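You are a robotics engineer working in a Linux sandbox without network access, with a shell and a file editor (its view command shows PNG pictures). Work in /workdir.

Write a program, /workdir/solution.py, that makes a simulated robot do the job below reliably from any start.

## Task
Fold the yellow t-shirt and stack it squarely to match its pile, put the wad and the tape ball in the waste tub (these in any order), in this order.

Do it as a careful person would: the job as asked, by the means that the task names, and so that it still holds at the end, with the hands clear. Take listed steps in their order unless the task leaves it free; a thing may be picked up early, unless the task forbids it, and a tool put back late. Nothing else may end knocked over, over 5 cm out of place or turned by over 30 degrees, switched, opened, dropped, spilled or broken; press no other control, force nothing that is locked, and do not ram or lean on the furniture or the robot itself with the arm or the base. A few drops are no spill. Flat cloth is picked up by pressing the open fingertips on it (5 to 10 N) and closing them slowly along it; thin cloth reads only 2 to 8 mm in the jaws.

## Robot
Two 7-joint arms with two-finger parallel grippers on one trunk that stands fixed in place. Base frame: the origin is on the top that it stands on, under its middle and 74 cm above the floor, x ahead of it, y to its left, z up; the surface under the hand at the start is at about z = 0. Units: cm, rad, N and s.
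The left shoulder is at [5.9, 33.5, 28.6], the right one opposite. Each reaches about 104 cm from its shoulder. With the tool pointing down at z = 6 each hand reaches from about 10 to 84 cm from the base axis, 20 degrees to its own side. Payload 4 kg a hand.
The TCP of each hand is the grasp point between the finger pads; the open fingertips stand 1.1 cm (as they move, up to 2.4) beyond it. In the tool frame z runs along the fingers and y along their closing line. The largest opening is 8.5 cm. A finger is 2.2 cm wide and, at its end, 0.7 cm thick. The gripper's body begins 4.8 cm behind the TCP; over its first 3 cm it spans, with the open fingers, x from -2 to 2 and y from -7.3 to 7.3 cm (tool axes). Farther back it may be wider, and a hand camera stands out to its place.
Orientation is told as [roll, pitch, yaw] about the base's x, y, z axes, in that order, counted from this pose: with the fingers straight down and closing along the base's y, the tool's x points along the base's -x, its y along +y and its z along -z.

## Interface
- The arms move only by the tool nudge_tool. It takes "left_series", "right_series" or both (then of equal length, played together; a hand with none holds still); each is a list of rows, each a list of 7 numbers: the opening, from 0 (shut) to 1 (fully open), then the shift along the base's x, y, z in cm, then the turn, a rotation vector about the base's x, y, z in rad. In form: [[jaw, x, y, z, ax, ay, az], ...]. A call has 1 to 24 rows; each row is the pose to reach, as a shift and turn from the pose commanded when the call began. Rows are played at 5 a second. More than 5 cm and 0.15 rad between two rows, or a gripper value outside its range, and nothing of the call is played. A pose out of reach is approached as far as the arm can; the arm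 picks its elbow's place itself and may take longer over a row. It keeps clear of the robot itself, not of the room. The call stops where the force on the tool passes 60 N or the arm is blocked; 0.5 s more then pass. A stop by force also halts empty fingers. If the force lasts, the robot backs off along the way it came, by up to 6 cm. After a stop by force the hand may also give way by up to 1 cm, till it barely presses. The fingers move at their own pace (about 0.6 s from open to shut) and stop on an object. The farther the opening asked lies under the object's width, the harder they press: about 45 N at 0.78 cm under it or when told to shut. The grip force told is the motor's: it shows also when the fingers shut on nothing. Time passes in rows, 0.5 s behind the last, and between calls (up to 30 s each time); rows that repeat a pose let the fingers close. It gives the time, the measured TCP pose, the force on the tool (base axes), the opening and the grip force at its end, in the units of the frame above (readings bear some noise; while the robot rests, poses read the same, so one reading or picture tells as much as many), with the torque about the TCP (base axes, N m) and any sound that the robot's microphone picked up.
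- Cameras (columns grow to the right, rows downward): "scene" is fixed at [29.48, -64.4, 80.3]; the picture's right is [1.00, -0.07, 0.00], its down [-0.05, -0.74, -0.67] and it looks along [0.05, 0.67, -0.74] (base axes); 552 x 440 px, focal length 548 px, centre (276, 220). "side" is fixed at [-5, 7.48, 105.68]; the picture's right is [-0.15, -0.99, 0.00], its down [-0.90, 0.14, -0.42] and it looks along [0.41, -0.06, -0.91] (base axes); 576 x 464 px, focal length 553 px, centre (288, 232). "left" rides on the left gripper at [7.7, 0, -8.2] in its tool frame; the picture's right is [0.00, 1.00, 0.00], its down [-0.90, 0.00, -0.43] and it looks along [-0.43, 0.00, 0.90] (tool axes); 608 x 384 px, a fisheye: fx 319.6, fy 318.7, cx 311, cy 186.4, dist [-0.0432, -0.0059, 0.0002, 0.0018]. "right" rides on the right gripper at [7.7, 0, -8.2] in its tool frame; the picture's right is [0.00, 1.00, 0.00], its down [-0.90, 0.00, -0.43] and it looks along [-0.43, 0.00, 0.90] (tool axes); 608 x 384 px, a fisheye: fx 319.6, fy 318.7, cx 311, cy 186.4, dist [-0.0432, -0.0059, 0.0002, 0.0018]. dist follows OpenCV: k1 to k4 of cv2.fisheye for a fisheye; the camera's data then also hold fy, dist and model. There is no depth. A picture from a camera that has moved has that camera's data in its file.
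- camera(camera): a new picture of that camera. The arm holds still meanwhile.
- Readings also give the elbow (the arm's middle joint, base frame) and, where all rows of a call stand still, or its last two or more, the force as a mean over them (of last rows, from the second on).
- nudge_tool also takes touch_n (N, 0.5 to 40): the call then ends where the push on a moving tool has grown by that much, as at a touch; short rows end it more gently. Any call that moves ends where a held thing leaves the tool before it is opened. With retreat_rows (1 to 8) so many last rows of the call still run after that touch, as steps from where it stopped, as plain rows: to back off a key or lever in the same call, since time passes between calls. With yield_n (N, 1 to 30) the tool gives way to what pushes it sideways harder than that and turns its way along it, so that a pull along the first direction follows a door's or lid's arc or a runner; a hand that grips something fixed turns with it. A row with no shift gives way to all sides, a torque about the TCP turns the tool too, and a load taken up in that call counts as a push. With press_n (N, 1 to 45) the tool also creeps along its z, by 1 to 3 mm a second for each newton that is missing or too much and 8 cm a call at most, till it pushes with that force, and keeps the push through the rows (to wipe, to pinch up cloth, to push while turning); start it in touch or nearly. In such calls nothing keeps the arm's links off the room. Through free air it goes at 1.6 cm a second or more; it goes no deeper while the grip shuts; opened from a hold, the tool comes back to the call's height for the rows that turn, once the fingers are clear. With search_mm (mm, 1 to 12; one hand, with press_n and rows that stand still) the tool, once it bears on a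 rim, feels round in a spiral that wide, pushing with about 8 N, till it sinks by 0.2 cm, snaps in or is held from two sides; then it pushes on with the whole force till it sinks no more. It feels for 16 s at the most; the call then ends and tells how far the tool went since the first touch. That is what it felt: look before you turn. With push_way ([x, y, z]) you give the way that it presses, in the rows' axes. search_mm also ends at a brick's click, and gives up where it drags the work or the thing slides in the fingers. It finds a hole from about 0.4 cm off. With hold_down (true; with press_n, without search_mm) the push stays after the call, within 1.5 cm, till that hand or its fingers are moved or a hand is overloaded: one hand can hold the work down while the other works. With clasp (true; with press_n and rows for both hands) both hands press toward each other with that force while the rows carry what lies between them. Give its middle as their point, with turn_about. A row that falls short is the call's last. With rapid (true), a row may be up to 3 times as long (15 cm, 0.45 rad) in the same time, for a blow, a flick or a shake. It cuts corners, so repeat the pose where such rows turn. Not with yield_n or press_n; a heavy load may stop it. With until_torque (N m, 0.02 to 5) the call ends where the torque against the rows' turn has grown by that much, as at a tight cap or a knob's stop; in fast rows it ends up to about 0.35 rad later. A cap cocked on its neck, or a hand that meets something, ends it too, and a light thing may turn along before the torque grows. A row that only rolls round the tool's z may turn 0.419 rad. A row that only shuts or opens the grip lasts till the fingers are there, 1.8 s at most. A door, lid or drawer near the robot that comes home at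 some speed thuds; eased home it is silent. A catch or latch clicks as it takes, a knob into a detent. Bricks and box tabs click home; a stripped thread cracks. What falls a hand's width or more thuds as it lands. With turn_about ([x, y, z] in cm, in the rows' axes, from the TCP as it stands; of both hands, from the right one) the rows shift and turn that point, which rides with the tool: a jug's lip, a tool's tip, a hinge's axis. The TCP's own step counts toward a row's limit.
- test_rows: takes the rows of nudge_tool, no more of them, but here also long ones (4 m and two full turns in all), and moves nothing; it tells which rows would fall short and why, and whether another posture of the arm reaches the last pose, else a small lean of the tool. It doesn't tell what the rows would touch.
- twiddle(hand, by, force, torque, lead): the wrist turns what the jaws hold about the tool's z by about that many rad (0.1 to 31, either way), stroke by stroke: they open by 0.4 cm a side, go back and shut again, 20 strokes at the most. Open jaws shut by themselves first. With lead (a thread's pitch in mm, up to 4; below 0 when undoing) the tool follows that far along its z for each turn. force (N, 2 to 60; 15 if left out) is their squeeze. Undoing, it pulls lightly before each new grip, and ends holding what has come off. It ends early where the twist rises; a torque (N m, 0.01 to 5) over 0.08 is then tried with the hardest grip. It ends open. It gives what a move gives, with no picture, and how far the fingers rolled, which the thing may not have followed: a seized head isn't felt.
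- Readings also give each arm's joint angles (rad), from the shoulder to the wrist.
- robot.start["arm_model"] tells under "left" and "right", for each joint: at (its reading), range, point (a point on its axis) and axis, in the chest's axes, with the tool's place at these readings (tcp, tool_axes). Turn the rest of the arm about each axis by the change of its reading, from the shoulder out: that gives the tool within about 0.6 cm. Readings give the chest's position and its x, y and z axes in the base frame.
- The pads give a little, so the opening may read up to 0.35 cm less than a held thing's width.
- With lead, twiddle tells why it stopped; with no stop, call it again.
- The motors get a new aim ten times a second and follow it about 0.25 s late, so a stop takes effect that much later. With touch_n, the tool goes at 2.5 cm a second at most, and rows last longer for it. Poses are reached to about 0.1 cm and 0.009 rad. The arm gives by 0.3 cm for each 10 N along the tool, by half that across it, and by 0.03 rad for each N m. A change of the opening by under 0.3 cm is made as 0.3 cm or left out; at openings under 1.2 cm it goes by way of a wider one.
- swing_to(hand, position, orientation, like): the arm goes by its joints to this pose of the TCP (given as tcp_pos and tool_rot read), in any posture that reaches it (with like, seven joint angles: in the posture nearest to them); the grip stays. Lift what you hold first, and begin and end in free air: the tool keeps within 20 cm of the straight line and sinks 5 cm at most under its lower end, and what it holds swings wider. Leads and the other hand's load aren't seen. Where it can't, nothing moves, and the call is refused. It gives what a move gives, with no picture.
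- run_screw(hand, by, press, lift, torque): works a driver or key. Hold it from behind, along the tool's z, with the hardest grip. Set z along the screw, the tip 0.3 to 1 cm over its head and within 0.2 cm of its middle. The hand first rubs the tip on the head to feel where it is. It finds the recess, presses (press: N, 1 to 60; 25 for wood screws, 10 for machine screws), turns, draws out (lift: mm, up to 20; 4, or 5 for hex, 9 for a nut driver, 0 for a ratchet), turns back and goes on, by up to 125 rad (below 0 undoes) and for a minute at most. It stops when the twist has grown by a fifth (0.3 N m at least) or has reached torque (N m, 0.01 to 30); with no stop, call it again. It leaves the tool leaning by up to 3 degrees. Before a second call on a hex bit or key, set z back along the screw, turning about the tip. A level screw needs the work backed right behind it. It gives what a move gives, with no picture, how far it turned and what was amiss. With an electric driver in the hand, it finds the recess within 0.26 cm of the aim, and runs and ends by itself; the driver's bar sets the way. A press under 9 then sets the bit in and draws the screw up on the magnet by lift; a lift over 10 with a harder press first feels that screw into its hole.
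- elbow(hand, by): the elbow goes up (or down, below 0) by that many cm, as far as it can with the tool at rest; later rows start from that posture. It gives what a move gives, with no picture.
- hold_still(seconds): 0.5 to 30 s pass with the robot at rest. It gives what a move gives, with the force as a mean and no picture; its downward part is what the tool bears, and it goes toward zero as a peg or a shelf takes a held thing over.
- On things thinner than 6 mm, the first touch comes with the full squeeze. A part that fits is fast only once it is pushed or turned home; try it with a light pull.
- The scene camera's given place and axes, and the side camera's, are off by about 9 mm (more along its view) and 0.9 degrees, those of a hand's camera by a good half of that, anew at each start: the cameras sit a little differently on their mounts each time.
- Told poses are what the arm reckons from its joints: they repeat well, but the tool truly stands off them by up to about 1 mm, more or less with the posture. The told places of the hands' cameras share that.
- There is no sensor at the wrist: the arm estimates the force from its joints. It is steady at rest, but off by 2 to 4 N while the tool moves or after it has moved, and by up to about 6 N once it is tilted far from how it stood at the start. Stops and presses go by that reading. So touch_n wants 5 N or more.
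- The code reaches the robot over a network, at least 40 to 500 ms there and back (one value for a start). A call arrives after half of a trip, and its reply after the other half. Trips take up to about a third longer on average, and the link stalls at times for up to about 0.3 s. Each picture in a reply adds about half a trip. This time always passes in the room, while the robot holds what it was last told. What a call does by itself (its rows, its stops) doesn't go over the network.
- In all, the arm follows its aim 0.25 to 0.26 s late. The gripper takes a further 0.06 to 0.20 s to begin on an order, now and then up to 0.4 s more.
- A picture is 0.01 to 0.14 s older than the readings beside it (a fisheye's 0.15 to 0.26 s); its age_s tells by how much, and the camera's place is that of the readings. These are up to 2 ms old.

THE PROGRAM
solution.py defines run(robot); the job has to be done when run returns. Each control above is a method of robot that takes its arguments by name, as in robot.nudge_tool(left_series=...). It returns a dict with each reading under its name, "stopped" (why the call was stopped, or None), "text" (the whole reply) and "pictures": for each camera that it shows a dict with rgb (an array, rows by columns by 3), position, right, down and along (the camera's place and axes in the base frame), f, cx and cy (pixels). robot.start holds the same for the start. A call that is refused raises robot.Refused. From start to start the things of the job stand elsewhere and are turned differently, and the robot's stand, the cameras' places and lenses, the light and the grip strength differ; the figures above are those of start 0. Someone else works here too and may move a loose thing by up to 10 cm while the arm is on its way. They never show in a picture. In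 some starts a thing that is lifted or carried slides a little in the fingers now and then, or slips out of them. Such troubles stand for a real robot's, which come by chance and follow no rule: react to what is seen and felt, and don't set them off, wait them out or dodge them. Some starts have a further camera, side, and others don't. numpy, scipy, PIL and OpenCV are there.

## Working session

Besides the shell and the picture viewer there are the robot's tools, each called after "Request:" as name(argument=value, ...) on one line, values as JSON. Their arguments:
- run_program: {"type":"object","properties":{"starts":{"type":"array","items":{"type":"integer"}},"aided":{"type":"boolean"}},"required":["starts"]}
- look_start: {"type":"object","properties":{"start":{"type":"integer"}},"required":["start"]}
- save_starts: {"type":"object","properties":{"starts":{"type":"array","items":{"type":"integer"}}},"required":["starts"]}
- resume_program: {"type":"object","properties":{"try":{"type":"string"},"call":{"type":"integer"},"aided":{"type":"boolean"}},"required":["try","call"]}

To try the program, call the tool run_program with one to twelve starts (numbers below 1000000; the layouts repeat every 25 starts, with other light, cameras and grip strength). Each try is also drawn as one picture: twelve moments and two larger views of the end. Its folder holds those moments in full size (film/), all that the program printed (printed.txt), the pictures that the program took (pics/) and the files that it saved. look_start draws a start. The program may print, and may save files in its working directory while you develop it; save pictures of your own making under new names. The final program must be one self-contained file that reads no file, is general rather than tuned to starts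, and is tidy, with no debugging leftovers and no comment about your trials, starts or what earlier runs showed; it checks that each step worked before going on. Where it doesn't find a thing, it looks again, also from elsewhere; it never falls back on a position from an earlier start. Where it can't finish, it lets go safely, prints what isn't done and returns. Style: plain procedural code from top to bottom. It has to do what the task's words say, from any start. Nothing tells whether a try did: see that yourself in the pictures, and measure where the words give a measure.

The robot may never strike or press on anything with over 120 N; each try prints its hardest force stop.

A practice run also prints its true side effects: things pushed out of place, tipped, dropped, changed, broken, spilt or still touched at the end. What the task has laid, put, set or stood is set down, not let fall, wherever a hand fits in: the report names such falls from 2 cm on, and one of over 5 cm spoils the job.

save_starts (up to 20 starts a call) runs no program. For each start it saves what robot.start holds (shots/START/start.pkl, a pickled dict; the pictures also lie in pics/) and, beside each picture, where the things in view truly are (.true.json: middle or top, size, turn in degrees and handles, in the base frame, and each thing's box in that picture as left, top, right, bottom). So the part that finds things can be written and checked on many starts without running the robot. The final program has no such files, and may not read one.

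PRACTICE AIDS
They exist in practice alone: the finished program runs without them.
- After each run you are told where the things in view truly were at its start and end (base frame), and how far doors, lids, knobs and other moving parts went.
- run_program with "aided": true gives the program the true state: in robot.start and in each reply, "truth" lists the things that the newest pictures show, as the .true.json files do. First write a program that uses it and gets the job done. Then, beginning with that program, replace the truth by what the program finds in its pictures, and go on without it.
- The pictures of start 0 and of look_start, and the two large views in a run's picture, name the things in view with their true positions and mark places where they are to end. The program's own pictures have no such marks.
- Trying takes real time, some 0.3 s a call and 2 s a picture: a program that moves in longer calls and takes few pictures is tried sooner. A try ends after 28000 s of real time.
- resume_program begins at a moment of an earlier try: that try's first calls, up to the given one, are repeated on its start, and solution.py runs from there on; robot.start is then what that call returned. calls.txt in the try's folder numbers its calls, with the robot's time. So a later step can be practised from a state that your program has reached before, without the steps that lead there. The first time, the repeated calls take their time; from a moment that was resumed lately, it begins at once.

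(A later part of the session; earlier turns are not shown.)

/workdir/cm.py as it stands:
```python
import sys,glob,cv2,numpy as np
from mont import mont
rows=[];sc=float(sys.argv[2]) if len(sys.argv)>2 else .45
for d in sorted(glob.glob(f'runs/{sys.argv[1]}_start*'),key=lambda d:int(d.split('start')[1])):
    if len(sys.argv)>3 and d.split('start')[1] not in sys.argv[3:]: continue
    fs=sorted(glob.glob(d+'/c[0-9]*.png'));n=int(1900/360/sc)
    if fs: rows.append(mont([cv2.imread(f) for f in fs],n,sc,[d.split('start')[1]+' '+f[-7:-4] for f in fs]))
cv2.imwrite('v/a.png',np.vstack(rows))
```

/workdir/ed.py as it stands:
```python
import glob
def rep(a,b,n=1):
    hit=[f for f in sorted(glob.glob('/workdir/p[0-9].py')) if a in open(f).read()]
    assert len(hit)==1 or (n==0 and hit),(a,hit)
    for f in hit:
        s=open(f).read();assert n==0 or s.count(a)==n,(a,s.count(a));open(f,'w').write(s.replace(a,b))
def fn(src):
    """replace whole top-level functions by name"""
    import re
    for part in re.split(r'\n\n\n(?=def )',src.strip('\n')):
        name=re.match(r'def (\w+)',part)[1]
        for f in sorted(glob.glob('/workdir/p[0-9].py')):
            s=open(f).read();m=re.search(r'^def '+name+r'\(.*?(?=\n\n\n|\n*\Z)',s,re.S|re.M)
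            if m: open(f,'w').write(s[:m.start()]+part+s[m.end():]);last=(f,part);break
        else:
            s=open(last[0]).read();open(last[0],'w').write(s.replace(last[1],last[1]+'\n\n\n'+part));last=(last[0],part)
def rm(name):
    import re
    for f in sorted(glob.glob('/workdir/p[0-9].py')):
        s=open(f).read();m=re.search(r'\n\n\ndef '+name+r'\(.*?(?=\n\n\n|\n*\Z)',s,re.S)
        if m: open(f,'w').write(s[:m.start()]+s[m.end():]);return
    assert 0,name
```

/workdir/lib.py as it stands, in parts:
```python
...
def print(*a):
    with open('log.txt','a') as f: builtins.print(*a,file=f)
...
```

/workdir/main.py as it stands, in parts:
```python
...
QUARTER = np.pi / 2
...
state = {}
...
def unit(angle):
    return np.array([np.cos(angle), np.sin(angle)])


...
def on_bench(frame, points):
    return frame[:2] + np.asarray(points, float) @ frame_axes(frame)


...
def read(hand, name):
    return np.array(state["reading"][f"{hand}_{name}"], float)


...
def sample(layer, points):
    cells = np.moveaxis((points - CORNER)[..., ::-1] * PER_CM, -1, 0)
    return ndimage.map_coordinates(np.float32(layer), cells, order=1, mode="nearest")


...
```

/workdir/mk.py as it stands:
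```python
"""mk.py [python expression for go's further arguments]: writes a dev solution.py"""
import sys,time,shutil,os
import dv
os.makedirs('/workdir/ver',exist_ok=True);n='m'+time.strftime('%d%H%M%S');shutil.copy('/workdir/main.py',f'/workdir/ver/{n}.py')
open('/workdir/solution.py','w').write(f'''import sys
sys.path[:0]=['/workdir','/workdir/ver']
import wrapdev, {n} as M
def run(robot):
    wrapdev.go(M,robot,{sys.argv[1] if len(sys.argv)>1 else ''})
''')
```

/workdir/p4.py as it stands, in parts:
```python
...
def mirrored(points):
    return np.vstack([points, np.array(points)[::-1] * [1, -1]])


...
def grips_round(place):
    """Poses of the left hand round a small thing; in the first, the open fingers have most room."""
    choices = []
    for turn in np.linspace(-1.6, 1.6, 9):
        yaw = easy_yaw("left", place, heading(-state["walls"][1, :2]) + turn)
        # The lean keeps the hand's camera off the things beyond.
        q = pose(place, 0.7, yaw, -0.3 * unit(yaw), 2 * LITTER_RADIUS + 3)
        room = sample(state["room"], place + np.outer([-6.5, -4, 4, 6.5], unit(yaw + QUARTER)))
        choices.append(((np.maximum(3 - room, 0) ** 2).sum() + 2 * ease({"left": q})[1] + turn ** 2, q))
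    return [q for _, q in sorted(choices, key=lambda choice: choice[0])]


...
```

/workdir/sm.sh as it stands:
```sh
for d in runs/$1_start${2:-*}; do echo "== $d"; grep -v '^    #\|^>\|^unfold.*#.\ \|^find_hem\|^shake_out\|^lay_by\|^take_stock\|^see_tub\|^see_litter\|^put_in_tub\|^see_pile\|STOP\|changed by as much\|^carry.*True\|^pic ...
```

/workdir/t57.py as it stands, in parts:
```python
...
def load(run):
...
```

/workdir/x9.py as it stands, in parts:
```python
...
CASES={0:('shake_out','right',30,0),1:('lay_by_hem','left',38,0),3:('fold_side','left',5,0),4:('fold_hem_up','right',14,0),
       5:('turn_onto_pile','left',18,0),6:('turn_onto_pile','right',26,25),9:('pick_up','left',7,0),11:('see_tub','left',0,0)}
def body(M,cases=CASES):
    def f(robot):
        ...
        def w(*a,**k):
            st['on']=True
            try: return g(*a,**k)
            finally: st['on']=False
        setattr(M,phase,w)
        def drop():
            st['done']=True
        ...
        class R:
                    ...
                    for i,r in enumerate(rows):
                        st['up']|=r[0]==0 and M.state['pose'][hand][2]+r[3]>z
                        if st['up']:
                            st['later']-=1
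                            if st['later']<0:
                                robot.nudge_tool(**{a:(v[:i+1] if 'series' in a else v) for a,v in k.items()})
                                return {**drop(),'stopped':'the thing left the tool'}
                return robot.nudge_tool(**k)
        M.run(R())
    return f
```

View /workdir/v/a.png

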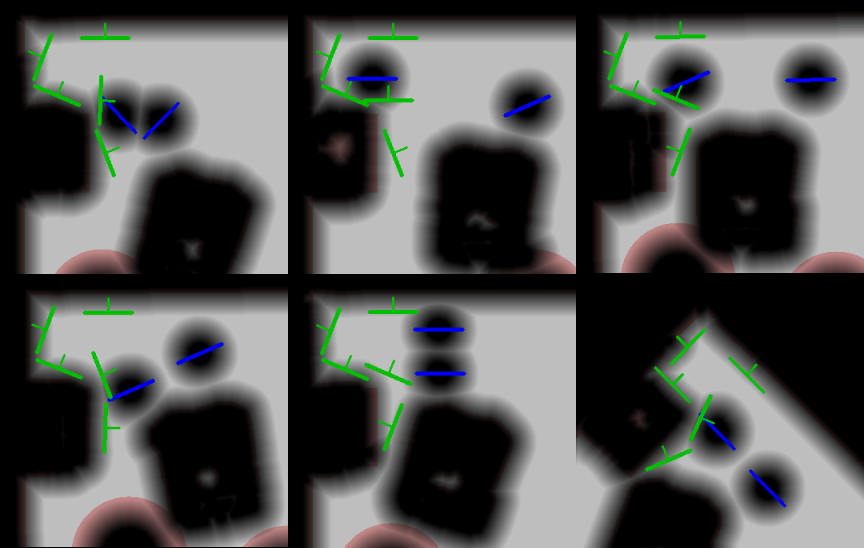

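```bash
cd /workdir && python - <<'EOF'
from ed import *
rep('''sample(state["room"], place + np.outer([-6.5, -4, 4, 6.5], unit(yaw + QUARTER)))''','''sample(state["room"], on_bench(np.r_[place, yaw], mirrored([[0, 4], [1, 6.5], [3.5, 2]])))''')
s=open('x9.py').read()
s=s.replace("""       5:('turn_onto_pile','left',18,0),""","""       5:('covers_pile','left',99,0),8:('covers_pile','left',99,0),7:('turn_onto_pile','left',99,0),20:('pick_up','left',98,0),12:('pick_up','left',98,0),""")
s=s.replace("""            st['on']=True
""","""            st['on']=True
            if z==99 and not st['done']:
                if phase=='covers_pile': g()
                st['done']=True;return False
""")
s=s.replace("""        M.run(R())""","""        sp=M.spread_shirt
        def spread():
            r=sp()
            if st['done']: raise KeyError('flat again')
            return r
        M.spread_shirt=spread
        if phase=='pick_up': M.fold_and_stack=lambda:True
        M.run(R())""")
open('x9.py','w').write(s)
EOF
python mk.py "limit=60,body=__import__('x9').body(M)"
```

```text
(no output)
```

Request:
run_program(starts=[0,1,5,8,7,4,3,9,20,12], aided=true)

```text
start 0: the program ran to its end; ended at 255 s after 63 calls; force stops 0; side effects: none; picture: runs/054_start0/film.png
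truly, at the start (base frame, cm): yellow t-shirt middle [31.3, -27.7, 3.2], its own corners (two of the hem, then the upper outer ends) [[23.4, -28.6, 0.1], [30.6, -27.4, 0.1], [36.9, -37.2, 0.1], [25.3, -20.4, 0.1]], the middle of its top edge [39.8, -29.4, 0.5], 20% lying open; wad middle [47.7, 5.3, 1.8], turned 180.0 degrees; waste tub top [33.0, 42.7, 0.4], turned -90.0 degrees; tape ball middle [47.2, 31.3, 1.7], turned 174.0 degrees; folded yellow t-shirt middle [25.5, 18.2, 3.1], turned -92.0 degrees; folded yellow t-shirt middle [25.3, 18.3, 1.0], turned -95.0 degrees; waste tub middle [33.0, 42.7, 3.0], turned -90.0 degrees; returned parcel middle [67.6, -18.0, 3.8], turned -89.0 degrees; returned parcel middle [67.6, 10.0, 3.0], turned -91.0 degrees; returned parcel middle [67.6, 37.0, 5.0], turned -88.0 degrees
truly, at the end (base frame, cm): yellow t-shirt middle [28.2, -14.6, 0.6], its own corners (two of the hem, then the upper outer ends) [[54.2, -18.8, 0.8], [33.9, -39.5, 0.2], [11.8, -21.0, 0.4], [32.4, 4.5, 0.3]], the middle of its top edge [12.8, -2.7, 0.2], 88% lying open; wad middle [47.7, 5.3, 1.8], turned 180.0 degrees; waste tub top [33.0, 42.7, 0.4], turned -90.0 degrees; tape ball middle [47.2, 31.3, 1.7], turned 174.0 degrees; waste tub middle [33.0, 42.7, 3.0], turned -90.0 degrees; returned parcel middle [67.6, 37.0, 5.0], turned -88.0 degrees; folded yellow t-shirt middle [25.5, 18.2, 3.1], turned -92.0 degrees; folded yellow t-shirt middle [25.3, 18.3, 1.0], turned -95.0 degrees; returned parcel middle [67.6, 10.0, 3.0], turned -91.0 degrees
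        ^^^^^^^^^^^^^^^^^^^^^^^^^^^^
KeyError: 'flat again'

start 1: the program ran to its end; ended at 448 s after 97 calls; force stops 0; side effects: none; picture: runs/054_start1/film.png
truly, at the start (base frame, cm): yellow t-shirt middle [34.8, 1.6, 3.2], its own corners (two of the hem, then the upper outer ends) [[26.8, 1.8, 0.1], [34.1, 2.0, 0.1], [38.8, -8.7, 0.1], [30.0, 9.7, 0.1]], the middle of its top edge [42.9, -1.4, 0.5], 20% lying open; wad middle [57.2, 33.8, 1.8], turned -113.0 degrees; waste tub top [38.0, 72.7, 0.4], turned -90.0 degrees; tape ball middle [62.6, 46.0, 1.7], turned 3.0 degrees; folded yellow t-shirt middle [19.6, 51.5, 3.1], turned -81.0 degrees; folded yellow t-shirt middle [19.6, 52.4, 1.0], turned -83.0 degrees; waste tub middle [38.0, 72.7, 3.0], turned -90.0 degrees; green shorts middle [30.1, -34.2, 4.0], its own corners (two of the hem, then the upper outer ends) [[35.7, -52.6, 3.3], [37.3, -50.8, 4.2], [45.3, -39.5, 3.3], [45.3, -40.5, 4.3]], the middle of its top edge [46.1, -21.5, 4.9], 33% lying open; returned parcel middle [72.6, 12.0, 3.8], turned -89.0 degrees
truly, at the end (base frame, cm): yellow t-shirt middle [33.9, 1.4, 0.6], its own corners (two of the hem, then the upper outer ends) [[54.3, 19.4, 0.4], [57.6, -11.8, 0.9], [27.4, -14.9, 0.9], [21.4, 18.6, 0.9]], the middle of its top edge [14.3, -0.6, 0.2], 91% lying open; wad middle [57.2, 33.8, 1.8], turned -113.0 degrees; waste tub top [38.0, 72.7, 0.4], turned -90.0 degrees; tape ball middle [62.6, 46.0, 1.7], turned 3.0 degrees; green shorts middle [30.1, -34.2, 4.0], its own corners (two of the hem, then the upper outer ends) [[35.7, -52.6, 3.3], [37.3, -50.8, 4.2], [45.3, -39.5, 3.3], [45.3, -40.5, 4.3]], the middle of its top edge [46.1,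 -21.5, 4.9], 33% lying open; folded green shorts middle [32.4, -36.9, 2.4], turned -89.0 degrees; folded green shorts middle [30.5, -37.2, 0.8], turned -91.0 degrees; returned parcel middle [72.6, -42.0, 5.5], turned -91.0 degrees; returned parcel middle [72.6, -15.0, 2.8], turned -88.0 degrees
        ^^^^^^^^^^^^^^^^^^^^^^^^^^^^
KeyError: 'flat again'

start 5: the program ran to its end; ended at 1876 s after 404 calls; force stops 0; side effects: none; picture: runs/054_start5/film.png
truly, at the start (base frame, cm): yellow t-shirt middle [32.8, -30.0, 3.2], its own corners (two of the hem, then the upper outer ends) [[24.9, -30.5, 0.1], [32.1, -29.6, 0.1], [37.9, -39.8, 0.1], [27.2, -22.4, 0.1]], the middle of its top edge [41.2, -32.1, 0.5], 21% lying open; wad middle [43.0, 11.4, 1.8], turned 132.0 degrees; waste tub top [38.0, 42.7, 0.4], turned -90.0 degrees; tape ball middle [55.6, 10.8, 1.7], turned -67.0 degrees; folded yellow t-shirt middle [23.9, 14.2, 3.1], turned -72.0 degrees; folded yellow t-shirt middle [23.7, 14.9, 1.0], turned -74.0 degrees; waste tub middle [38.0, 42.7, 3.0], turned -90.0 degrees; returned parcel middle [72.6, 10.0, 3.0], turned -91.0 degrees
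truly, at the end (base frame, cm): yellow t-shirt middle [32.0, -17.7, 0.5], its own corners (two of the hem, then the upper outer ends) [[58.7, -22.9, 0.3], [36.8, -43.2, 0.4], [12.7, -21.1, 0.7], [35.1, 3.6, 0.7]], the middle of its top edge [18.7, -3.7, 0.2], 90% lying open; wad middle [43.0, 11.4, 1.8], turned 132.0 degrees; waste tub top [38.0, 42.7, 0.4], turned -90.0 degrees; tape ball middle [55.6, 10.8, 1.7], turned -67.0 degrees; waste tub middle [38.0, 42.7, 3.0], turned -90.0 degrees; folded yellow t-shirt middle [23.8, 14.2, 3.1], turned -72.0 degrees; returned parcel middle [72.6, 37.0, 5.0], turned -88.0 degrees; folded yellow t-shirt middle [23.7, 14.9, 1.0], turned -74.0 degrees; returned parcel middle [72.6, 10.0, 3.0], turned -91.0 degrees
        ^^^^^^^^^^^^^^^^^^^^^^^^^^^^
KeyError: 'flat again'

start 8: the program ran to its end; ended at 1596 s after 311 calls; force stops 0; side effects: none; picture: runs/054_start8/film.png
truly, at the start (base frame, cm): yellow t-shirt middle [38.6, -34.3, 3.2], its own corners (two of the hem, then the upper outer ends) [[30.8, -35.7, 0.1], [37.9, -34.1, 0.1], [44.6, -43.6, 0.1], [32.2, -27.3, 0.1]], the middle of its top edge [47.2, -35.6, 0.5], 21% lying open; wad middle [47.3, 10.3, 1.8], turned -165.0 degrees; waste tub top [38.0, 37.7, 0.4], turned -90.0 degrees; tape ball middle [59.7, 18.8, 1.7], turned 20.0 degrees; waste tub middle [38.0, 37.7, 3.0], turned -90.0 degrees; returned parcel middle [72.6, -23.0, 3.8], turned -89.0 degrees; folded yellow t-shirt middle [21.4, 11.7, 3.1], turned -105.0 degrees; folded yellow t-shirt middle [21.2, 11.9, 1.0], turned -107.0 degrees; returned parcel middle [72.6, 32.0, 5.0], turned -88.0 degrees; returned parcel middle [72.6, 5.0, 3.0], turned -91.0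 degrees; returned parcel middle [72.6, -50.0, 2.8], turned -88.0 degrees
truly, at the end (base frame, cm): yellow t-shirt middle [32.5, -18.2, 0.4], its own corners (two of the hem, then the upper outer ends) [[39.0, 8.6, 0.6], [58.1, -15.5, 1.0], [38.6, -38.1, 0.1], [12.7, -9.6, 0.1]], the middle of its top edge [17.1, -30.5, 0.2], 95% lying open; wad middle [47.3, 10.3, 1.8], turned -165.0 degrees; waste tub top [38.0, 37.7, 0.4], turned -90.0 degrees; tape ball middle [59.7, 18.8, 1.7], turned 20.0 degrees; waste tub middle [38.0, 37.7, 3.0], turned -90.0 degrees; returned parcel middle [72.6, 32.0, 5.0], turned -88.0 degrees; folded yellow t-shirt middle [21.4, 11.7, 3.1], turned -105.0 degrees; folded yellow t-shirt middle [21.2, 11.9, 1.0], turned -107.0 degrees; returned parcel middle [72.6, 5.0, 3.0], turned -91.0 degrees
        ^^^^^^^^^^^^^^^^^^^^^^^^^^^^
KeyError: 'flat again'

start 7: the program ran to its end; ended at 1464 s after 322 calls; force stops 0; side effects: none; picture: runs/054_start7/film.png
truly, at the start (base frame, cm): yellow t-shirt middle [31.7, -29.7, 3.2], its own corners (two of the hem, then the upper outer ends) [[23.8, -30.8, 0.1], [31.0, -29.4, 0.1], [37.5, -39.1, 0.1], [25.5, -22.5, 0.1]], the middle of its top edge [40.3, -31.2, 0.5], 21% lying open; wad middle [57.9, 23.5, 1.8], turned 177.0 degrees; waste tub top [38.0, 42.7, 0.4], turned -90.0 degrees; tape ball middle [48.4, 12.9, 1.7], turned -97.0 degrees; returned parcel middle [72.6, -18.0, 3.8], turned -89.0 degrees; waste tub middle [38.0, 42.7, 3.0], turned -90.0 degrees; folded yellow t-shirt middle [27.1, 20.3, 3.1], turned -90.0 degrees; returned parcel middle [72.6, -45.0, 2.8], turned -88.0 degrees; folded yellow t-shirt middle [26.9, 20.5, 1.0],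 turned -92.0 degrees; returned parcel middle [72.6, 37.0, 5.0], turned -88.0 degrees; returned parcel middle [72.6, 10.0, 3.0], turned -91.0 degrees
truly, at the end (base frame, cm): yellow t-shirt middle [32.0, -12.2, 0.5], its own corners (two of the hem, then the upper outer ends) [[58.7, -11.6, 0.2], [40.9, -36.7, 0.5], [12.2, -20.1, 0.5], [34.0, 10.6, 2.4]], the middle of its top edge [15.9, -0.7, 0.2], 94% lying open; wad middle [57.9, 23.5, 1.8], turned 177.0 degrees; waste tub top [38.0, 42.7, 0.4], turned -90.0 degrees; tape ball middle [48.4, 12.9, 1.7], turned -97.0 degrees; waste tub middle [38.0, 42.7, 3.0], turned -90.0 degrees; folded yellow t-shirt middle [26.7, 20.7, 3.1], turned -87.0 degrees; folded yellow t-shirt middle [26.8, 20.7, 1.0], turned -92.0 degrees; returned parcel middle [72.6, 37.0, 5.0], turned -88.0 degrees; returned parcel middle [72.6, 10.0, 3.0], turned -91.0 degrees
        ^^^^^^^^^^^^^^^^^^^^^^^^^^^^
KeyError: 'flat again'

start 4: the program ran to its end; ended at 712 s after 171 calls; force stops 0; side effects: none; picture: runs/054_start4/film.png
truly, at the start (base frame, cm): yellow t-shirt middle [42.6, -10.1, 3.2], its own corners (two of the hem, then the upper outer ends) [[34.7, -10.6, 0.1], [41.9, -9.7, 0.1], [47.6, -20.0, 0.1], [37.1, -2.4, 0.1]], the middle of its top edge [51.0, -12.3, 0.5], 21% lying open; wad middle [61.4, 28.4, 1.8], turned 40.0 degrees; waste tub top [38.0, 62.7, 0.4], turned -90.0 degrees; tape ball middle [56.5, 42.0, 1.7], turned 7.0 degrees; folded yellow t-shirt middle [28.2, 36.9, 3.1], turned -64.0 degrees; waste tub middle [38.0, 62.7, 3.0], turned -90.0 degrees; folded yellow t-shirt middle [27.9, 36.9, 1.0], turned -67.0 degrees; returned parcel middle [72.6, 2.0, 3.8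], turned -89.0 degrees; returned parcel middle [72.6, 57.0, 5.0], turned -88.0 degrees
truly, at the end (base frame, cm): yellow t-shirt middle [34.6, 0.8, 0.5], its own corners (two of the hem, then the upper outer ends) [[53.8, 18.4, 0.4], [57.1, -11.6, 0.2], [29.1, -17.4, 0.8], [22.5, 19.6, 0.1]], the middle of its top edge [15.6, -2.2, 0.2], 90% lying open; wad middle [61.4, 28.4, 1.8], turned 40.0 degrees; waste tub top [38.0, 62.7, 0.4], turned -90.0 degrees; tape ball middle [56.5, 42.0, 1.7], turned 7.0 degrees; green shorts middle [30.0, -44.2, 4.0], its own corners (two of the hem, then the upper outer ends) [[35.7, -62.6, 3.3], [37.3, -60.8, 4.2], [45.3, -49.5, 3.3], [45.3, -50.5, 4.3]], the middle of its top edge [46.1, -31.5, 4.9], 33% lying open; folded green shorts middle [32.4, -46.9, 2.4], turned -89.0 degrees; folded green shorts middle [30.4, -47.2, 0.8], turned -91.0 degrees; returned parcel middle [72.6, -25.0, 2.8], turned -88.0 degrees; returned parcel middle [72.6, -52.0, 5.5], turned -91.0 degrees
        ^^^^^^^^^^^^^^^^^^^^^^^^^^^^
KeyError: 'flat again'

start 3: the program ran to its end; ended at 352 s after 85 calls; force stops 0; side effects: none; picture: runs/054_start3/film.png
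truly, at the start (base frame, cm): yellow t-shirt middle [43.6, -28.7, 3.2], its own corners (two of the hem, then the upper outer ends) [[35.9, -30.6, 0.1], [42.9, -28.5, 0.1], [50.2, -37.6, 0.1], [36.8, -22.2, 0.1]], the middle of its top edge [52.3, -29.5, 0.5], 20% lying open; wad middle [47.8, 14.3, 1.8], turned 6.0 degrees; waste tub top [38.0, 42.7, 0.4], turned -90.0 degrees; tape ball middle [53.4, 29.9, 1.7], turned 92.0 degrees; waste tub middle [38.0, 42.7, 3.0], turned -90.0 degrees; folded yellow t-shirt middle [27.2, 19.1, 3.1], turned -60.0 degrees; returned parcel middle [72.6, -18.0, 3.8], turned -89.0 degrees; folded yellow t-shirt middle [26.8, 18.9, 1.0], turned -62.0 degrees; returned parcel middle [72.6, 37.0, 5.0], turned -88.0 degrees; returned parcel middle [72.6, 10.0, 3.0], turned -91.0 degrees
truly, at the end (base frame, cm): yellow t-shirt middle [32.0, -16.1, 0.4], its own corners (two of the hem, then the upper outer ends) [[59.5, -19.4, 0.2], [38.1, -42.4, 0.9], [14.7, -22.1, 0.7], [33.9, 5.4, 0.6]], the middle of its top edge [17.2, -3.1, 0.2], 94% lying open; wad middle [47.8, 14.3, 1.8], turned 6.0 degrees; waste tub top [38.0, 42.7, 0.4], turned -90.0 degrees; tape ball middle [53.4, 29.9, 1.7], turned 92.0 degrees; waste tub middle [38.0, 42.7, 3.0], turned -90.0 degrees; folded yellow t-shirt middle [27.2, 19.1, 3.1], turned -60.0 degrees; folded yellow t-shirt middle [26.8, 18.9, 1.0], turned -62.0 degrees; returned parcel middle [72.6, 37.0, 5.0], turned -88.0 degrees; returned parcel middle [72.6, 10.0, 3.0], turned -91.0 degrees
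        ^^^^^^^^^^^^^^^^^^^^^^^^^^^^
KeyError: 'flat again'

start 9: the program ran to its end; ended at 211 s after 63 calls; force stops 0; side effects: none; picture: runs/054_start9/film.png
truly, at the start (base frame, cm): yellow t-shirt middle [34.2, -27.6, 3.2], its own corners (two of the hem, then the upper outer ends) [[26.3, -28.5, 0.1], [33.5, -27.3, 0.1], [39.7, -37.2, 0.1], [28.3, -20.2, 0.1]], the middle of its top edge [42.7, -29.4, 0.5], 20% lying open; wad middle [45.9, 29.9, 1.8], turned 127.0 degrees; waste tub top [38.0, 42.7, 0.4], turned -90.0 degrees; tape ball middle [44.7, 20.7, 1.7], turned -145.0 degrees; returned parcel middle [72.6, -18.0, 3.8], turned -89.0 degrees; returned parcel middle [72.6, 10.0, 3.0], turned -91.0 degrees; waste tub middle [38.0, 42.7, 3.0], turned -90.0 degrees; folded yellow t-shirt middle [22.0, 13.5, 3.1], turned -106.0 degrees; folded yellow t-shirt middle [21.8, 13.9, 1.0], turned -109.0 degrees
truly, at the end (base frame, cm): yellow t-shirt middle [34.2, -27.6, 3.2], its own corners (two of the hem, then the upper outer ends) [[26.3, -28.5, 0.1], [33.5, -27.3, 0.1], [39.7, -37.2, 0.1], [28.3, -20.2, 0.1]], the middle of its top edge [42.7, -29.4, 0.5], 20% lying open; wad middle [38.8, 44.9, 2.4], turned 103.0 degrees; waste tub top [38.0, 42.7, 0.4], turned -90.0 degrees; tape ball middle [37.3, 40.4, 2.1], turned 103.0 degrees; waste tub middle [38.0, 42.7, 3.0], turned -90.0 degrees; returned parcel middle [72.6, -45.0, 2.8], turned -88.0 degrees; returned parcel middle [72.6, -18.0, 3.8], turned -89.0 degrees; folded yellow t-shirt middle [22.0, 13.5, 3.1], turned -106.0 degrees; green shorts middle [30.0, -64.2, 4.0], its own corners (two of the hem, then the upper outer ends) [[35.7, -82.6, 3.3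], [37.3, -80.8, 4.2], [45.3, -69.5, 3.3], [45.3, -70.5, 4.3]], the middle of its top edge [46.1, -51.5, 4.9], 33% lying open; folded yellow t-shirt middle [21.8, 13.9, 1.0], turned -109.0 degrees; folded green shorts middle [32.4, -66.9, 2.4], turned -89.0 degrees; returned parcel middle [72.6, 37.0, 5.0], turned -88.0 degrees; folded green shorts middle [30.4, -67.2, 0.8], turned -91.0 degrees

start 20: the program ran to its end; ended at 160 s after 45 calls; force stops 0; side effects: none; picture: runs/054_start20/film.png
truly, at the start (base frame, cm): yellow t-shirt middle [30.0, -23.8, 3.2], its own corners (two of the hem, then the upper outer ends) [[22.2, -24.9, 0.1], [29.3, -23.5, 0.1], [35.8, -33.2, 0.1], [23.9, -16.6, 0.1]], the middle of its top edge [38.6, -25.3, 0.5], 20% lying open; wad middle [48.1, 18.4, 1.8], turned 43.0 degrees; waste tub top [33.0, 47.7, 0.4], turned -90.0 degrees; tape ball middle [40.1, 32.7, 1.7], turned -175.0 degrees; returned parcel middle [67.6, 42.0, 5.0], turned -88.0 degrees; waste tub middle [33.0, 47.7, 3.0], turned -90.0 degrees; returned parcel middle [67.6, -13.0, 3.8], turned -89.0 degrees; folded yellow t-shirt middle [25.6, 16.4, 3.1], turned -80.0 degrees; returned parcel middle [67.6, 15.0, 3.0], turned -91.0 degrees
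truly, at the end (base frame, cm): yellow t-shirt middle [30.0, -23.8, 3.2], its own corners (two of the hem, then the upper outer ends) [[22.2, -24.9, 0.1], [29.3, -23.5, 0.1], [35.8, -33.2, 0.1], [23.9, -16.6, 0.1]], the middle of its top edge [38.6, -25.3, 0.5], 20% lying open; wad middle [33.5, 50.3, 2.2], turned -52.0 degrees; waste tub top [33.0, 47.7, 0.4], turned -90.0 degrees; tape ball middle [32.5, 45.8, 2.1], turned 68.0 degrees; waste tub middle [33.0, 47.7, 3.0], turned -90.0 degrees; returned parcel middle [67.6, -40.0, 2.8], turned -88.0 degrees; folded yellow t-shirt middle [25.6, 16.4, 3.1], turned -80.0 degrees; returned parcel middle [67.6, -13.0, 3.8], turned -89.0 degrees; green shorts middle [25.0, -59.2, 4.0], its own corners (two of the hem, then the upper outer ends) [[30.7, -77.6, 3.3], [32.3, -75.8, 4.2], [40.3, -64.4, 3.3], [40.3, -65.5, 4.3]], the middle of its top edge [41.1, -46.5, 4.9], 33% lying open; folded yellow t-shirt middle [25.6, 17.3, 1.0], turned -82.0 degrees; folded green shorts middle [27.4, -61.9, 2.4], turned -89.0 degrees; folded green shorts middle [25.4, -62.2, 0.8], turned -91.0 degrees; returned parcel middle [67.6, 42.0, 5.0], turned -88.0 degrees; returned parcel middle [67.6, -67.0, 5.5], turned -91.0 degrees

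start 12: the program ran to its end; ended at 189 s after 53 calls; force stops 0; side effects: none; picture: runs/054_start12/film.png
truly, at the start (base frame, cm): yellow t-shirt middle [9.7, -13.9, 3.2], its own corners (two of the hem, then the upper outer ends) [[4.0, -8.3, 0.1], [9.5, -13.1, 0.1], [5.7, -24.2, 0.1], [11.7, -4.6, 0.1]], the middle of its top edge [13.6, -21.6, 0.5], 21% lying open; wad middle [44.6, 10.9, 1.8], turned 140.0 degrees; waste tub top [57.1, 38.7, 0.4], turned -135.0 degrees; tape ball middle [56.5, 21.5, 1.7], turned 14.0 degrees; returned parcel middle [58.4, -8.9, 3.0], turned -136.0 degrees; waste tub middle [57.1, 38.7, 3.0], turned -135.0 degrees; folded yellow t-shirt middle [33.3, 32.7, 3.1], turned -111.0 degrees; returned parcel middle [38.6, -28.7, 3.8], turned -134.0 degrees; folded yellow t-shirt middle [33.2, 33.0, 1.0], turned -113.0 degrees
truly, at the end (base frame, cm): yellow t-shirt middle [9.7, -13.9, 3.2], its own corners (two of the hem, then the upper outer ends) [[4.0, -8.3, 0.1], [9.5, -13.1, 0.1], [5.7, -24.2, 0.1], [11.7, -4.6, 0.1]], the middle of its top edge [13.6, -21.6, 0.5], 21% lying open; wad middle [59.8, 40.3, 2.2], turned 71.0 degrees; waste tub top [57.1, 38.7, 0.4], turned -135.0 degrees; tape ball middle [55.8, 37.6, 2.1], turned -55.0 degrees; returned parcel middle [38.6, -28.7, 3.8], turned -134.0 degrees; waste tub middle [57.1, 38.7, 3.0], turned -135.0 degrees; returned parcel middle [58.4, -8.9, 3.0], turned -136.0 degrees; folded yellow t-shirt middle [33.3, 32.7, 3.1], turned -111.0 degrees; folded yellow t-shirt middle [33.2, 33.0, 1.0], turned -113.0 degrees; returned parcel middle [77.5, 10.2, 5.0], turned -133.0 degrees; returned parcel middle [19.5, -47.8, 2.8], turned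 -133.0 degrees
```

```bash
cd /workdir && python -c "import dv" && cp main.py solution.py; grep -h END runs/054*/log.txt | tr '\n' ' '; python cm.py 054 .3 5 8 7 4; for n in 5 8 7; do bash sm.sh 054 $n 2>/dev/null | sed 's/best_place [^;]*;//g' | cut -c330-900; done
```

```text
END wall 987 END wall 1780 END wall 263 END wall 252 END wall 1058 END wall 2450 END wall 6040 END wall 4215 END wall 4375 END wall 286 
ile True #105;covers_pile True #110;pinch True #115 [0.39, 0.48];pinch True #126 [0.15, 0.21];pinch False #138 [3.6, 3.57];unfold None #138;lies_flat False #143;pinch True #148 [0.63, 0.45];lies_flat False #160;pinch True #165 [0.36, 0.27]; ! stopped in row 12 (right hand): the held thing left the tool; the commanded pose is now the measured one;carry False #169; [ 31.81 -4.9 ]]) -> None #171;pinch True #184 [0.33, 0.27];pinch True #200 [0.57, 0.39];pinch True #216 [0.27, 0.51];pinch True #232 [0.39, 0.36]; ! stopped in row 10 (left hand): the held thing left the t

pile True #110;covers_pile True #115;pinch True #121 [0.62, 0.39];pinch True #136 [0.62, 0.47];pinch False #149 [3.59, 3.55];unfold None #149;lies_flat False #154;pinch True #159 [0.66, 0.74];lies_flat False #177;pinch True #182 [0.43, 0.35];lies_flat False #194;pinch True #199 [0.62, 0.62];lies_flat False #216;pinch True #221 [0.51, 0.66]; ! stopped in row 16 (left hand): the held thing left the tool; the commanded pose is now the measured one;carry False #225; [ 35.36 -36.1 ]]) -> None #227;pinch True #241 [0.82, 0.55]; ! stopped in row 15 (left hand): the held t

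nch False #118 [3.6, 3.6];unfold None #118;pinch True #128 [0.36, 0.48]; ! stopped in row 17 (right hand): the held thing left the tool; the commanded pose is now the measured one;carry False #132;pinch True #148 [0.56, 0.36];pinch True #167 [0.4, 0.23];pinch True #186 [0.6, 0.64];pinch True #203 [0.44, 0.56]; ! refused swing_to it found no way there; nothing moved;lies_flat False #219;pinch True #224 [0.52, 0.36];lies_flat False #238;pinch True #243 [0.33, 0.56];lies_flat False #257;pinch True #262 [0.29, 0.6]; ! stopped in row 8 (right hand): the held thing left 
```

View /workdir/v/a.png

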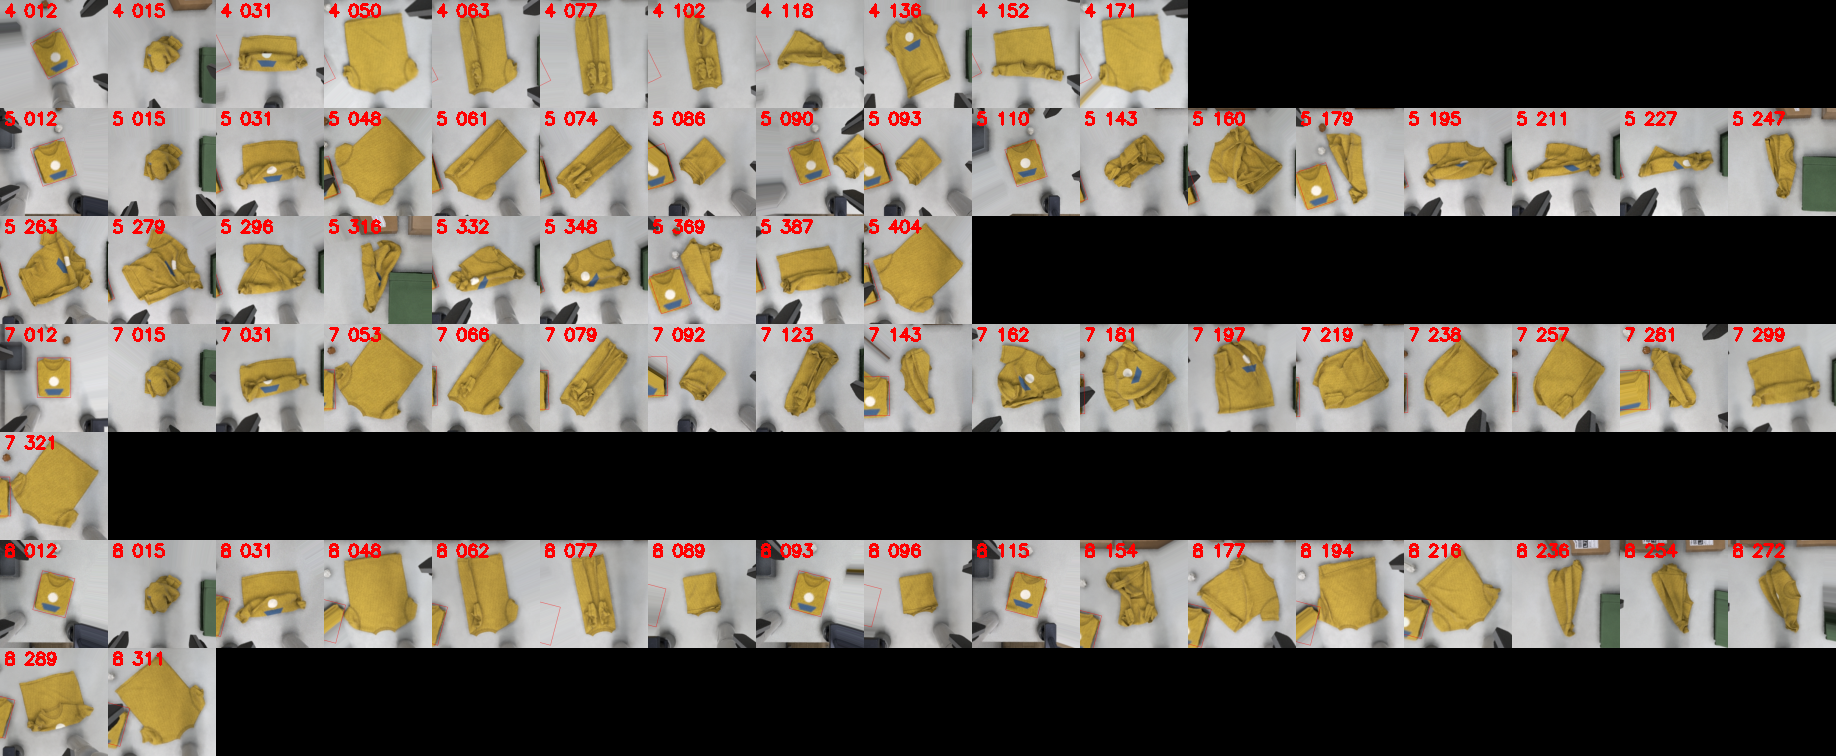

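```bash
cd /workdir && for n in 5 8 7; do grep -B5 '^   ! stopped.*held thing' runs/054_start$n/log.txt | grep -v 'STOP\|^pinch\|^best' | sed 's/ e\[[^]]*\] j7 [-0-9.]*//g; s/; the commanded.*//; s/  */ /g' | cut -c1-130; done | head -75
```

```text
 #164 nudge 5 t=676 | [31.8 -4.9 3. ] F[-2. -2. 0.] w3.03 | [ 56.3 -20.8 3.1] F[ 1. -0. 1.] w3.03
 #165 nudge 6 t=683 | [31.9 -5.1 2.6] F[-2. 0. 10.] w0.36 | [ 56.4 -20.7 2.8] F[-0. -2. 8.] w0.27
 #166 nudge 8 t=685 | [32.6 -5.2 19.9] F[-1. -1. -2.] w0.36 | [ 55.3 -20.2 19.9] F[-0. -1. -0.] w0.27
 #167 nudge 12 t=703 | [49.9 3.2 43.3] F[-2. -2. -2.] w0.36 | [ 58.6 -42. 43.4] F[ 0. 0. -1.] w0.0
 ! stopped in row 12 (right hand): the held thing left the tool
--
 #231 nudge 5 t=989 | [ 31.7 -15.9 3. ] F[-2. 0. -1.] w2.97 | [ 29.1 -44.8 3.1] F[-1. 1. 0.] w3.0
 #232 nudge 6 t=996 | [ 31.6 -16.1 2.7] F[-5. 0. 8.] w0.39 | [ 29. -44.8 2.8] F[-2. 1. 9.] w0.36
 #233 nudge 8 t=998 | [ 31.6 -16.8 19.8] F[-0. -1. -1.] w0.39 | [ 29.3 -43.6 20.1] F[-1. 0. -1.] w0.36
 #234 nudge 12 t=1015 | [45.7 -2. 42.5] F[-1. -1. -1.] w0.0 | [ 50.4 -42.4 42.4] F[ 1. -1. -1.] w0.36
 ! stopped in row 10 (left hand): the held thing left the tool
--
 #301 nudge 6 t=1344 | [ 42.1 -11. 2.7] F[-4. 1. 9.] w0.45 | [ 28.9 -42.9 2.6] F[-2. 0. 9.] w0.39
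 #302 nudge 8 t=1347 | [ 41.7 -11.5 19.7] F[-1. -3. -3.] w0.45 | [ 29.9 -41.7 20.2] F[ 0. 0. -2.] w0.36
 #303 nudge 12 t=1366 | [49.2 3.2 43.4] F[ 1. -11. -3.] w0.39 | [ 58.9 -40.6 43.3] F[-2. 11. 0.] w0.36
 #304 nudge 24 t=1368 | [54.1 5.3 41. ] F[-2. -0. -2.] w0.0 | [ 63.8 -40.8 41. ] F[-1. 0. -1.] w0.36
 ! stopped in row 4 (left hand): the held thing left the tool
--
 #353 nudge 5 t=1633 | [ 43.1 -32.9 3. ] F[-1. -1. 0.] w3.0 | [ 21.7 -42.3 3.3] F[ 2. -1. 1.] w3.03
 #354 nudge 6 t=1644 | [ 43.2 -33.1 2.8] F[-3. 1. 9.] w0.21 | [ 21.7 -42.3 3.1] F[ 1. -1. 9.] w0.39
 #355 nudge 8 t=1647 | [ 41.9 -33. 19.3] F[-2. -2. -2.] w0.21 | [ 22. -42.1 20.2] F[ 1. -1. 0.] w0.39
 #356 nudge 19 t=1667 | [47.3 -2.1 42.4] F[-1. -2. -1.] w0.21 | [ 43.3 -41.2 42.4] F[ 1. 0. -1.] w0.0
 ! stopped in row 15 (right hand): the held thing left the tool
 #220 nudge 5 t=1052 | [14.3 -6.5 3. ] F[-1. -0. 2.] w3.0 | [ 35.4 -36.2 3. ] F[ 0. -1. 1.] w3.04
 #221 nudge 6 t=1059 | [14.4 -6.5 2.8] F[ 2. 1. 10.] w0.51 | [ 35.6 -36.2 2.7] F[ 1. -0. 8.] w0.66
 #222 nudge 8 t=1062 | [14.8 -7.2 20.1] F[ 0. 0. -0.] w0.43 | [ 34.6 -35.3 20.1] F[ 0. -0. -0.] w0.59
 #223 nudge 16 t=1083 | [47.9 4.6 43.1] F[1. 0. 0.] w0.0 | [ 57.8 -39.3 43.1] F[0. 1. 1.] w0.35
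 ! stopped in row 16 (left hand): the held thing left the tool
--
 #240 nudge 5 t=1164 | [ 56.7 -30.4 3.3] F[1. 1. 4.] w3.0 | [ 24.4 -39.6 3.2] F[ 1. -1. -0.] w3.04
 #241 nudge 6 t=1172 | [ 56.8 -30.6 3.1] F[ 0. -1. 9.] w0.82 | [ 24.3 -39.6 2.9] F[-0. 1. 9.] w0.55
 #242 nudge 8 t=1175 | [ 56.3 -29.7 19.4] F[ 0. -0. 1.] w0.66 | [ 24.9 -39.6 20.2] F[ 2. -2. -0.] w0.31
 #243 nudge 18 t=1196 | [49.3 1.8 42.5] F[ 2. -0. 2.] w0.0 | [ 47.8 -39.2 42.3] F[-1. -1. -0.] w0.31
 ! stopped in row 15 (left hand): the held thing left the tool
--
 #258 nudge 5 t=1292 | [ 52.8 -38.7 3.1] F[1. 0. 2.] w3.0 | [ 24. -40.3 3.2] F[ 1. -1. 1.] w2.96
 #259 nudge 6 t=1300 | [ 53. -38.9 2.8] F[1. 2. 8.] w0.47 | [ 24.1 -40.2 2.9] F[-1. 0. 9.] w0.66
 #260 nudge 8 t=1303 | [ 52. -38.2 19.2] F[ 1. 1. -0.] w0.39 | [ 24.6 -40.3 20.2] F[ 1. -1. -0.] w0.62
 #261 nudge 23 t=1322 | [53.1 -7.8 42.4] F[0. 0. 2.] w0.0 | [ 38.4 -41. 42.3] F[ 1. -1. -0.] w0.62
 ! stopped in row 15 (left hand): the held thing left the tool
 #127 nudge 5 t=516 | [ 15.6 -25.3 3.2] F[ 2. -1. 2.] w3.0 | [ 40.2 -38.2 3. ] F[-1. -2. 1.] w3.0
 #128 nudge 6 t=523 | [ 15.7 -25.4 2.9] F[1. 1. 9.] w0.36 | [ 40.4 -38.1 2.9] F[0. 0. 9.] w0.48
 #129 nudge 8 t=526 | [ 16.8 -25.4 19.7] F[ 1. -0. 0.] w0.36 | [ 39.1 -37.9 20.1] F[ 1. -1. -1.] w0.4
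 #130 nudge 19 t=547 | [43.9 -1.5 42.8] F[-0. 2. 1.] w0.36 | [ 56.8 -42.3 42.8] F[-1. -2. -0.] w0.0
 ! stopped in row 17 (right hand): the held thing left the tool
--
 #260 nudge 1 t=1199 | [31.7 1.1 16.3] F[1. 3. 0.] w3.0 | [ 14.6 -12.9 16.4] F[ 1. -1. 1.] w2.96
 #261 nudge 5 t=1205 | [31.7 1.2 3.2] F[2. 2. 2.] w3.0 | [ 14.5 -13. 3.2] F[-0. -2. 0.] w2.96
 #262 nudge 6 t=1212 | [31.9 1. 2.9] F[3. 1. 9.] w0.29 | [ 14.6 -13. 2.9] F[ 0. -3. 9.] w0.6
 #263 nudge 8 t=1215 | [30.5 0.6 20. ] F[0. 3. 1.] w0.29 | [ 14.7 -12.8 20.1] F[ 1. -1. 1.] w0.0
 ! stopped in row 8 (right hand): the held thing left the tool
```

```bash
cd /workdir && for f in runs/05[34]*/log.txt runs/04[5-8]*/log.txt; do grep -m1 -A3 '^pinch.*True' $f | grep nudge | sed -n 2p | sed 's/ e\[[^]]*\] j7 [-0-9.]*//g; s/  */ /g' | cut -c1-130 | sed "s|^|${f:5:12}|"; done | head -40; python -c "
import pickle;s=pickle.load(open('/workdir/shots/0/start.pkl','rb'));print(s.keys())"
```

```text
053_start0/l #22 nudge 4 t=94 | [ 28.1 -16.6 35. ] F[ 2. -1. -2.] w0.2 | [ 40.9 -38.3 35. ] F[-1. -2. -1.] w0.4
053_start1/l #21 nudge 12 t=116 | [55.8 26.4 43.3] F[-0. -2. 0.] w0.23 | [ 55.3 -19.5 43.3] F[-4. 1. -0.] w0.46
053_start11/ #21 nudge 18 t=110 | [55.1 16.6 43.4] F[-2. -1. 1.] w0.23 | [ 57. -29.3 43.3] F[1. 1. 1.] w0.32
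053_start3/l #22 nudge 12 t=115 | [49.1 2. 43.4] F[-1. -3. -0.] w0.24 | [ 58.2 -43.1 43.4] F[ 1. 1. -0.] w0.33
053_start4/l #22 nudge 12 t=112 | [56.1 23.1 43.3] F[-3. -0. -0.] w0.29 | [ 55.8 -22.7 43.4] F[-1. 2. -0.] w0.29
053_start5/l #22 nudge 12 t=108 | [49.6 2.9 43.3] F[-3. -3. -1.] w0.21 | [ 58.9 -42.2 43.4] F[ 0. 0. -0.] w0.27
053_start6/l #21 nudge 12 t=113 | [56.4 25.9 43.3] F[-0. -2. 0.] w0.29 | [ 54.6 -20. 43.3] F[ 0. 1. -0.] w0.33
053_start9/l #22 nudge 12 t=104 | [49.6 3.8 43.3] F[ 2. -3. 0.] w0.24 | [ 58.9 -41.1 43.4] F[-1. 2. -1.] w0.28
054_start0/l #22 nudge 4 t=94 | [ 28. -16.6 35. ] F[ 2. -1. -2.] w0.24 | [ 40.9 -38.3 35.1] F[-1. -2. 0.] w0.4
054_start1/l #21 nudge 12 t=114 | [55.8 26.4 43.3] F[-1. -2. -1.] w0.27 | [ 55.3 -19.5 43.4] F[-4. 1. -1.] w0.34
054_start3/l #22 nudge 12 t=106 | [49.3 3.6 43.3] F[-0. -2. 0.] w0.24 | [ 59. -41.2 43.4] F[-1. 2. -0.] w0.33
054_start4/l #22 nudge 12 t=112 | [56.2 23.2 43.3] F[-2. -2. 1.] w0.25 | [ 55.9 -22.8 43.4] F[-0. 2. 0.] w0.29
054_start5/l #22 nudge 14 t=111 | [50. 3.2 43.3] F[-1. -2. -1.] w0.27 | [ 58.6 -42. 43.3] F[ 1. -1. -0.] w0.45
054_start7/l #22 nudge 16 t=110 | [50.4 2.5 43.4] F[ 2. -2. 0.] w0.23 | [ 58.4 -42.8 43.3] F[-0. 2. -0.] w0.29
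054_start8/l #22 nudge 18 t=118 | [49.5 5.4 43.5] F[ 0. -0. -1.] w0.23 | [ 59. -39.6 43.3] F[ 0. 0. -1.] w0.31
045_start205 #22 nudge 14 t=116 | [49.9 3.2 43.4] F[ 1. -2. -1.] w0.23 | [ 58.6 -42. 43.3] F[-1. 1. 0.] w0.4
045_start207 #22 nudge 16 t=111 | [50.4 3.2 43.3] F[-1. -2. -1.] w0.26 | [ 58.9 -41.8 43.4] F[-2. 2. -1.] w0.45
045_start208 #22 nudge 12 t=99 | [48.2 0.7 43.5] F[-0. -2. -0.] w0.24 | [ 58. -44.2 43.4] F[-2. 1. -2.] w0.35
045_start213 #22 nudge 5 t=110 | [10.5 -2.5 20.2] F[3. 1. 0.] w0.21 | [ 5.9 -21.2 20. ] F[ 1. 1. -1.] w0.29
045_start216 #22 nudge 12 t=108 | [46.4 -0.8 43.3] F[ 0. -1. -1.] w0.23 | [ 55.1 -46.1 43.4] F[ 1. 1. -1.] w0.44
045_start225 #22 nudge 12 t=105 | [46.9 1.4 43.4] F[-0. -0. -3.] w0.28 | [ 54.9 -43.7 43.4] F[-0. 0. -1.] w0.32
dict_keys(['stopped', 'text', 'time_s', 'left_tcp_pos', 'left_tool_rot', 'left_contact_force', 'left_torque', 'left_width', 'left_grasp_force', 'left_joint angles', 'left_elbow', 'right_tcp_pos', 'right_tool_rot', 'right_contact_force', 'right_torque', 'right_width', 'right_grasp_force', 'right_joint angles', 'right_elbow', 'chest position', 'chest axes', 'pictures', 'arm_model'])
```

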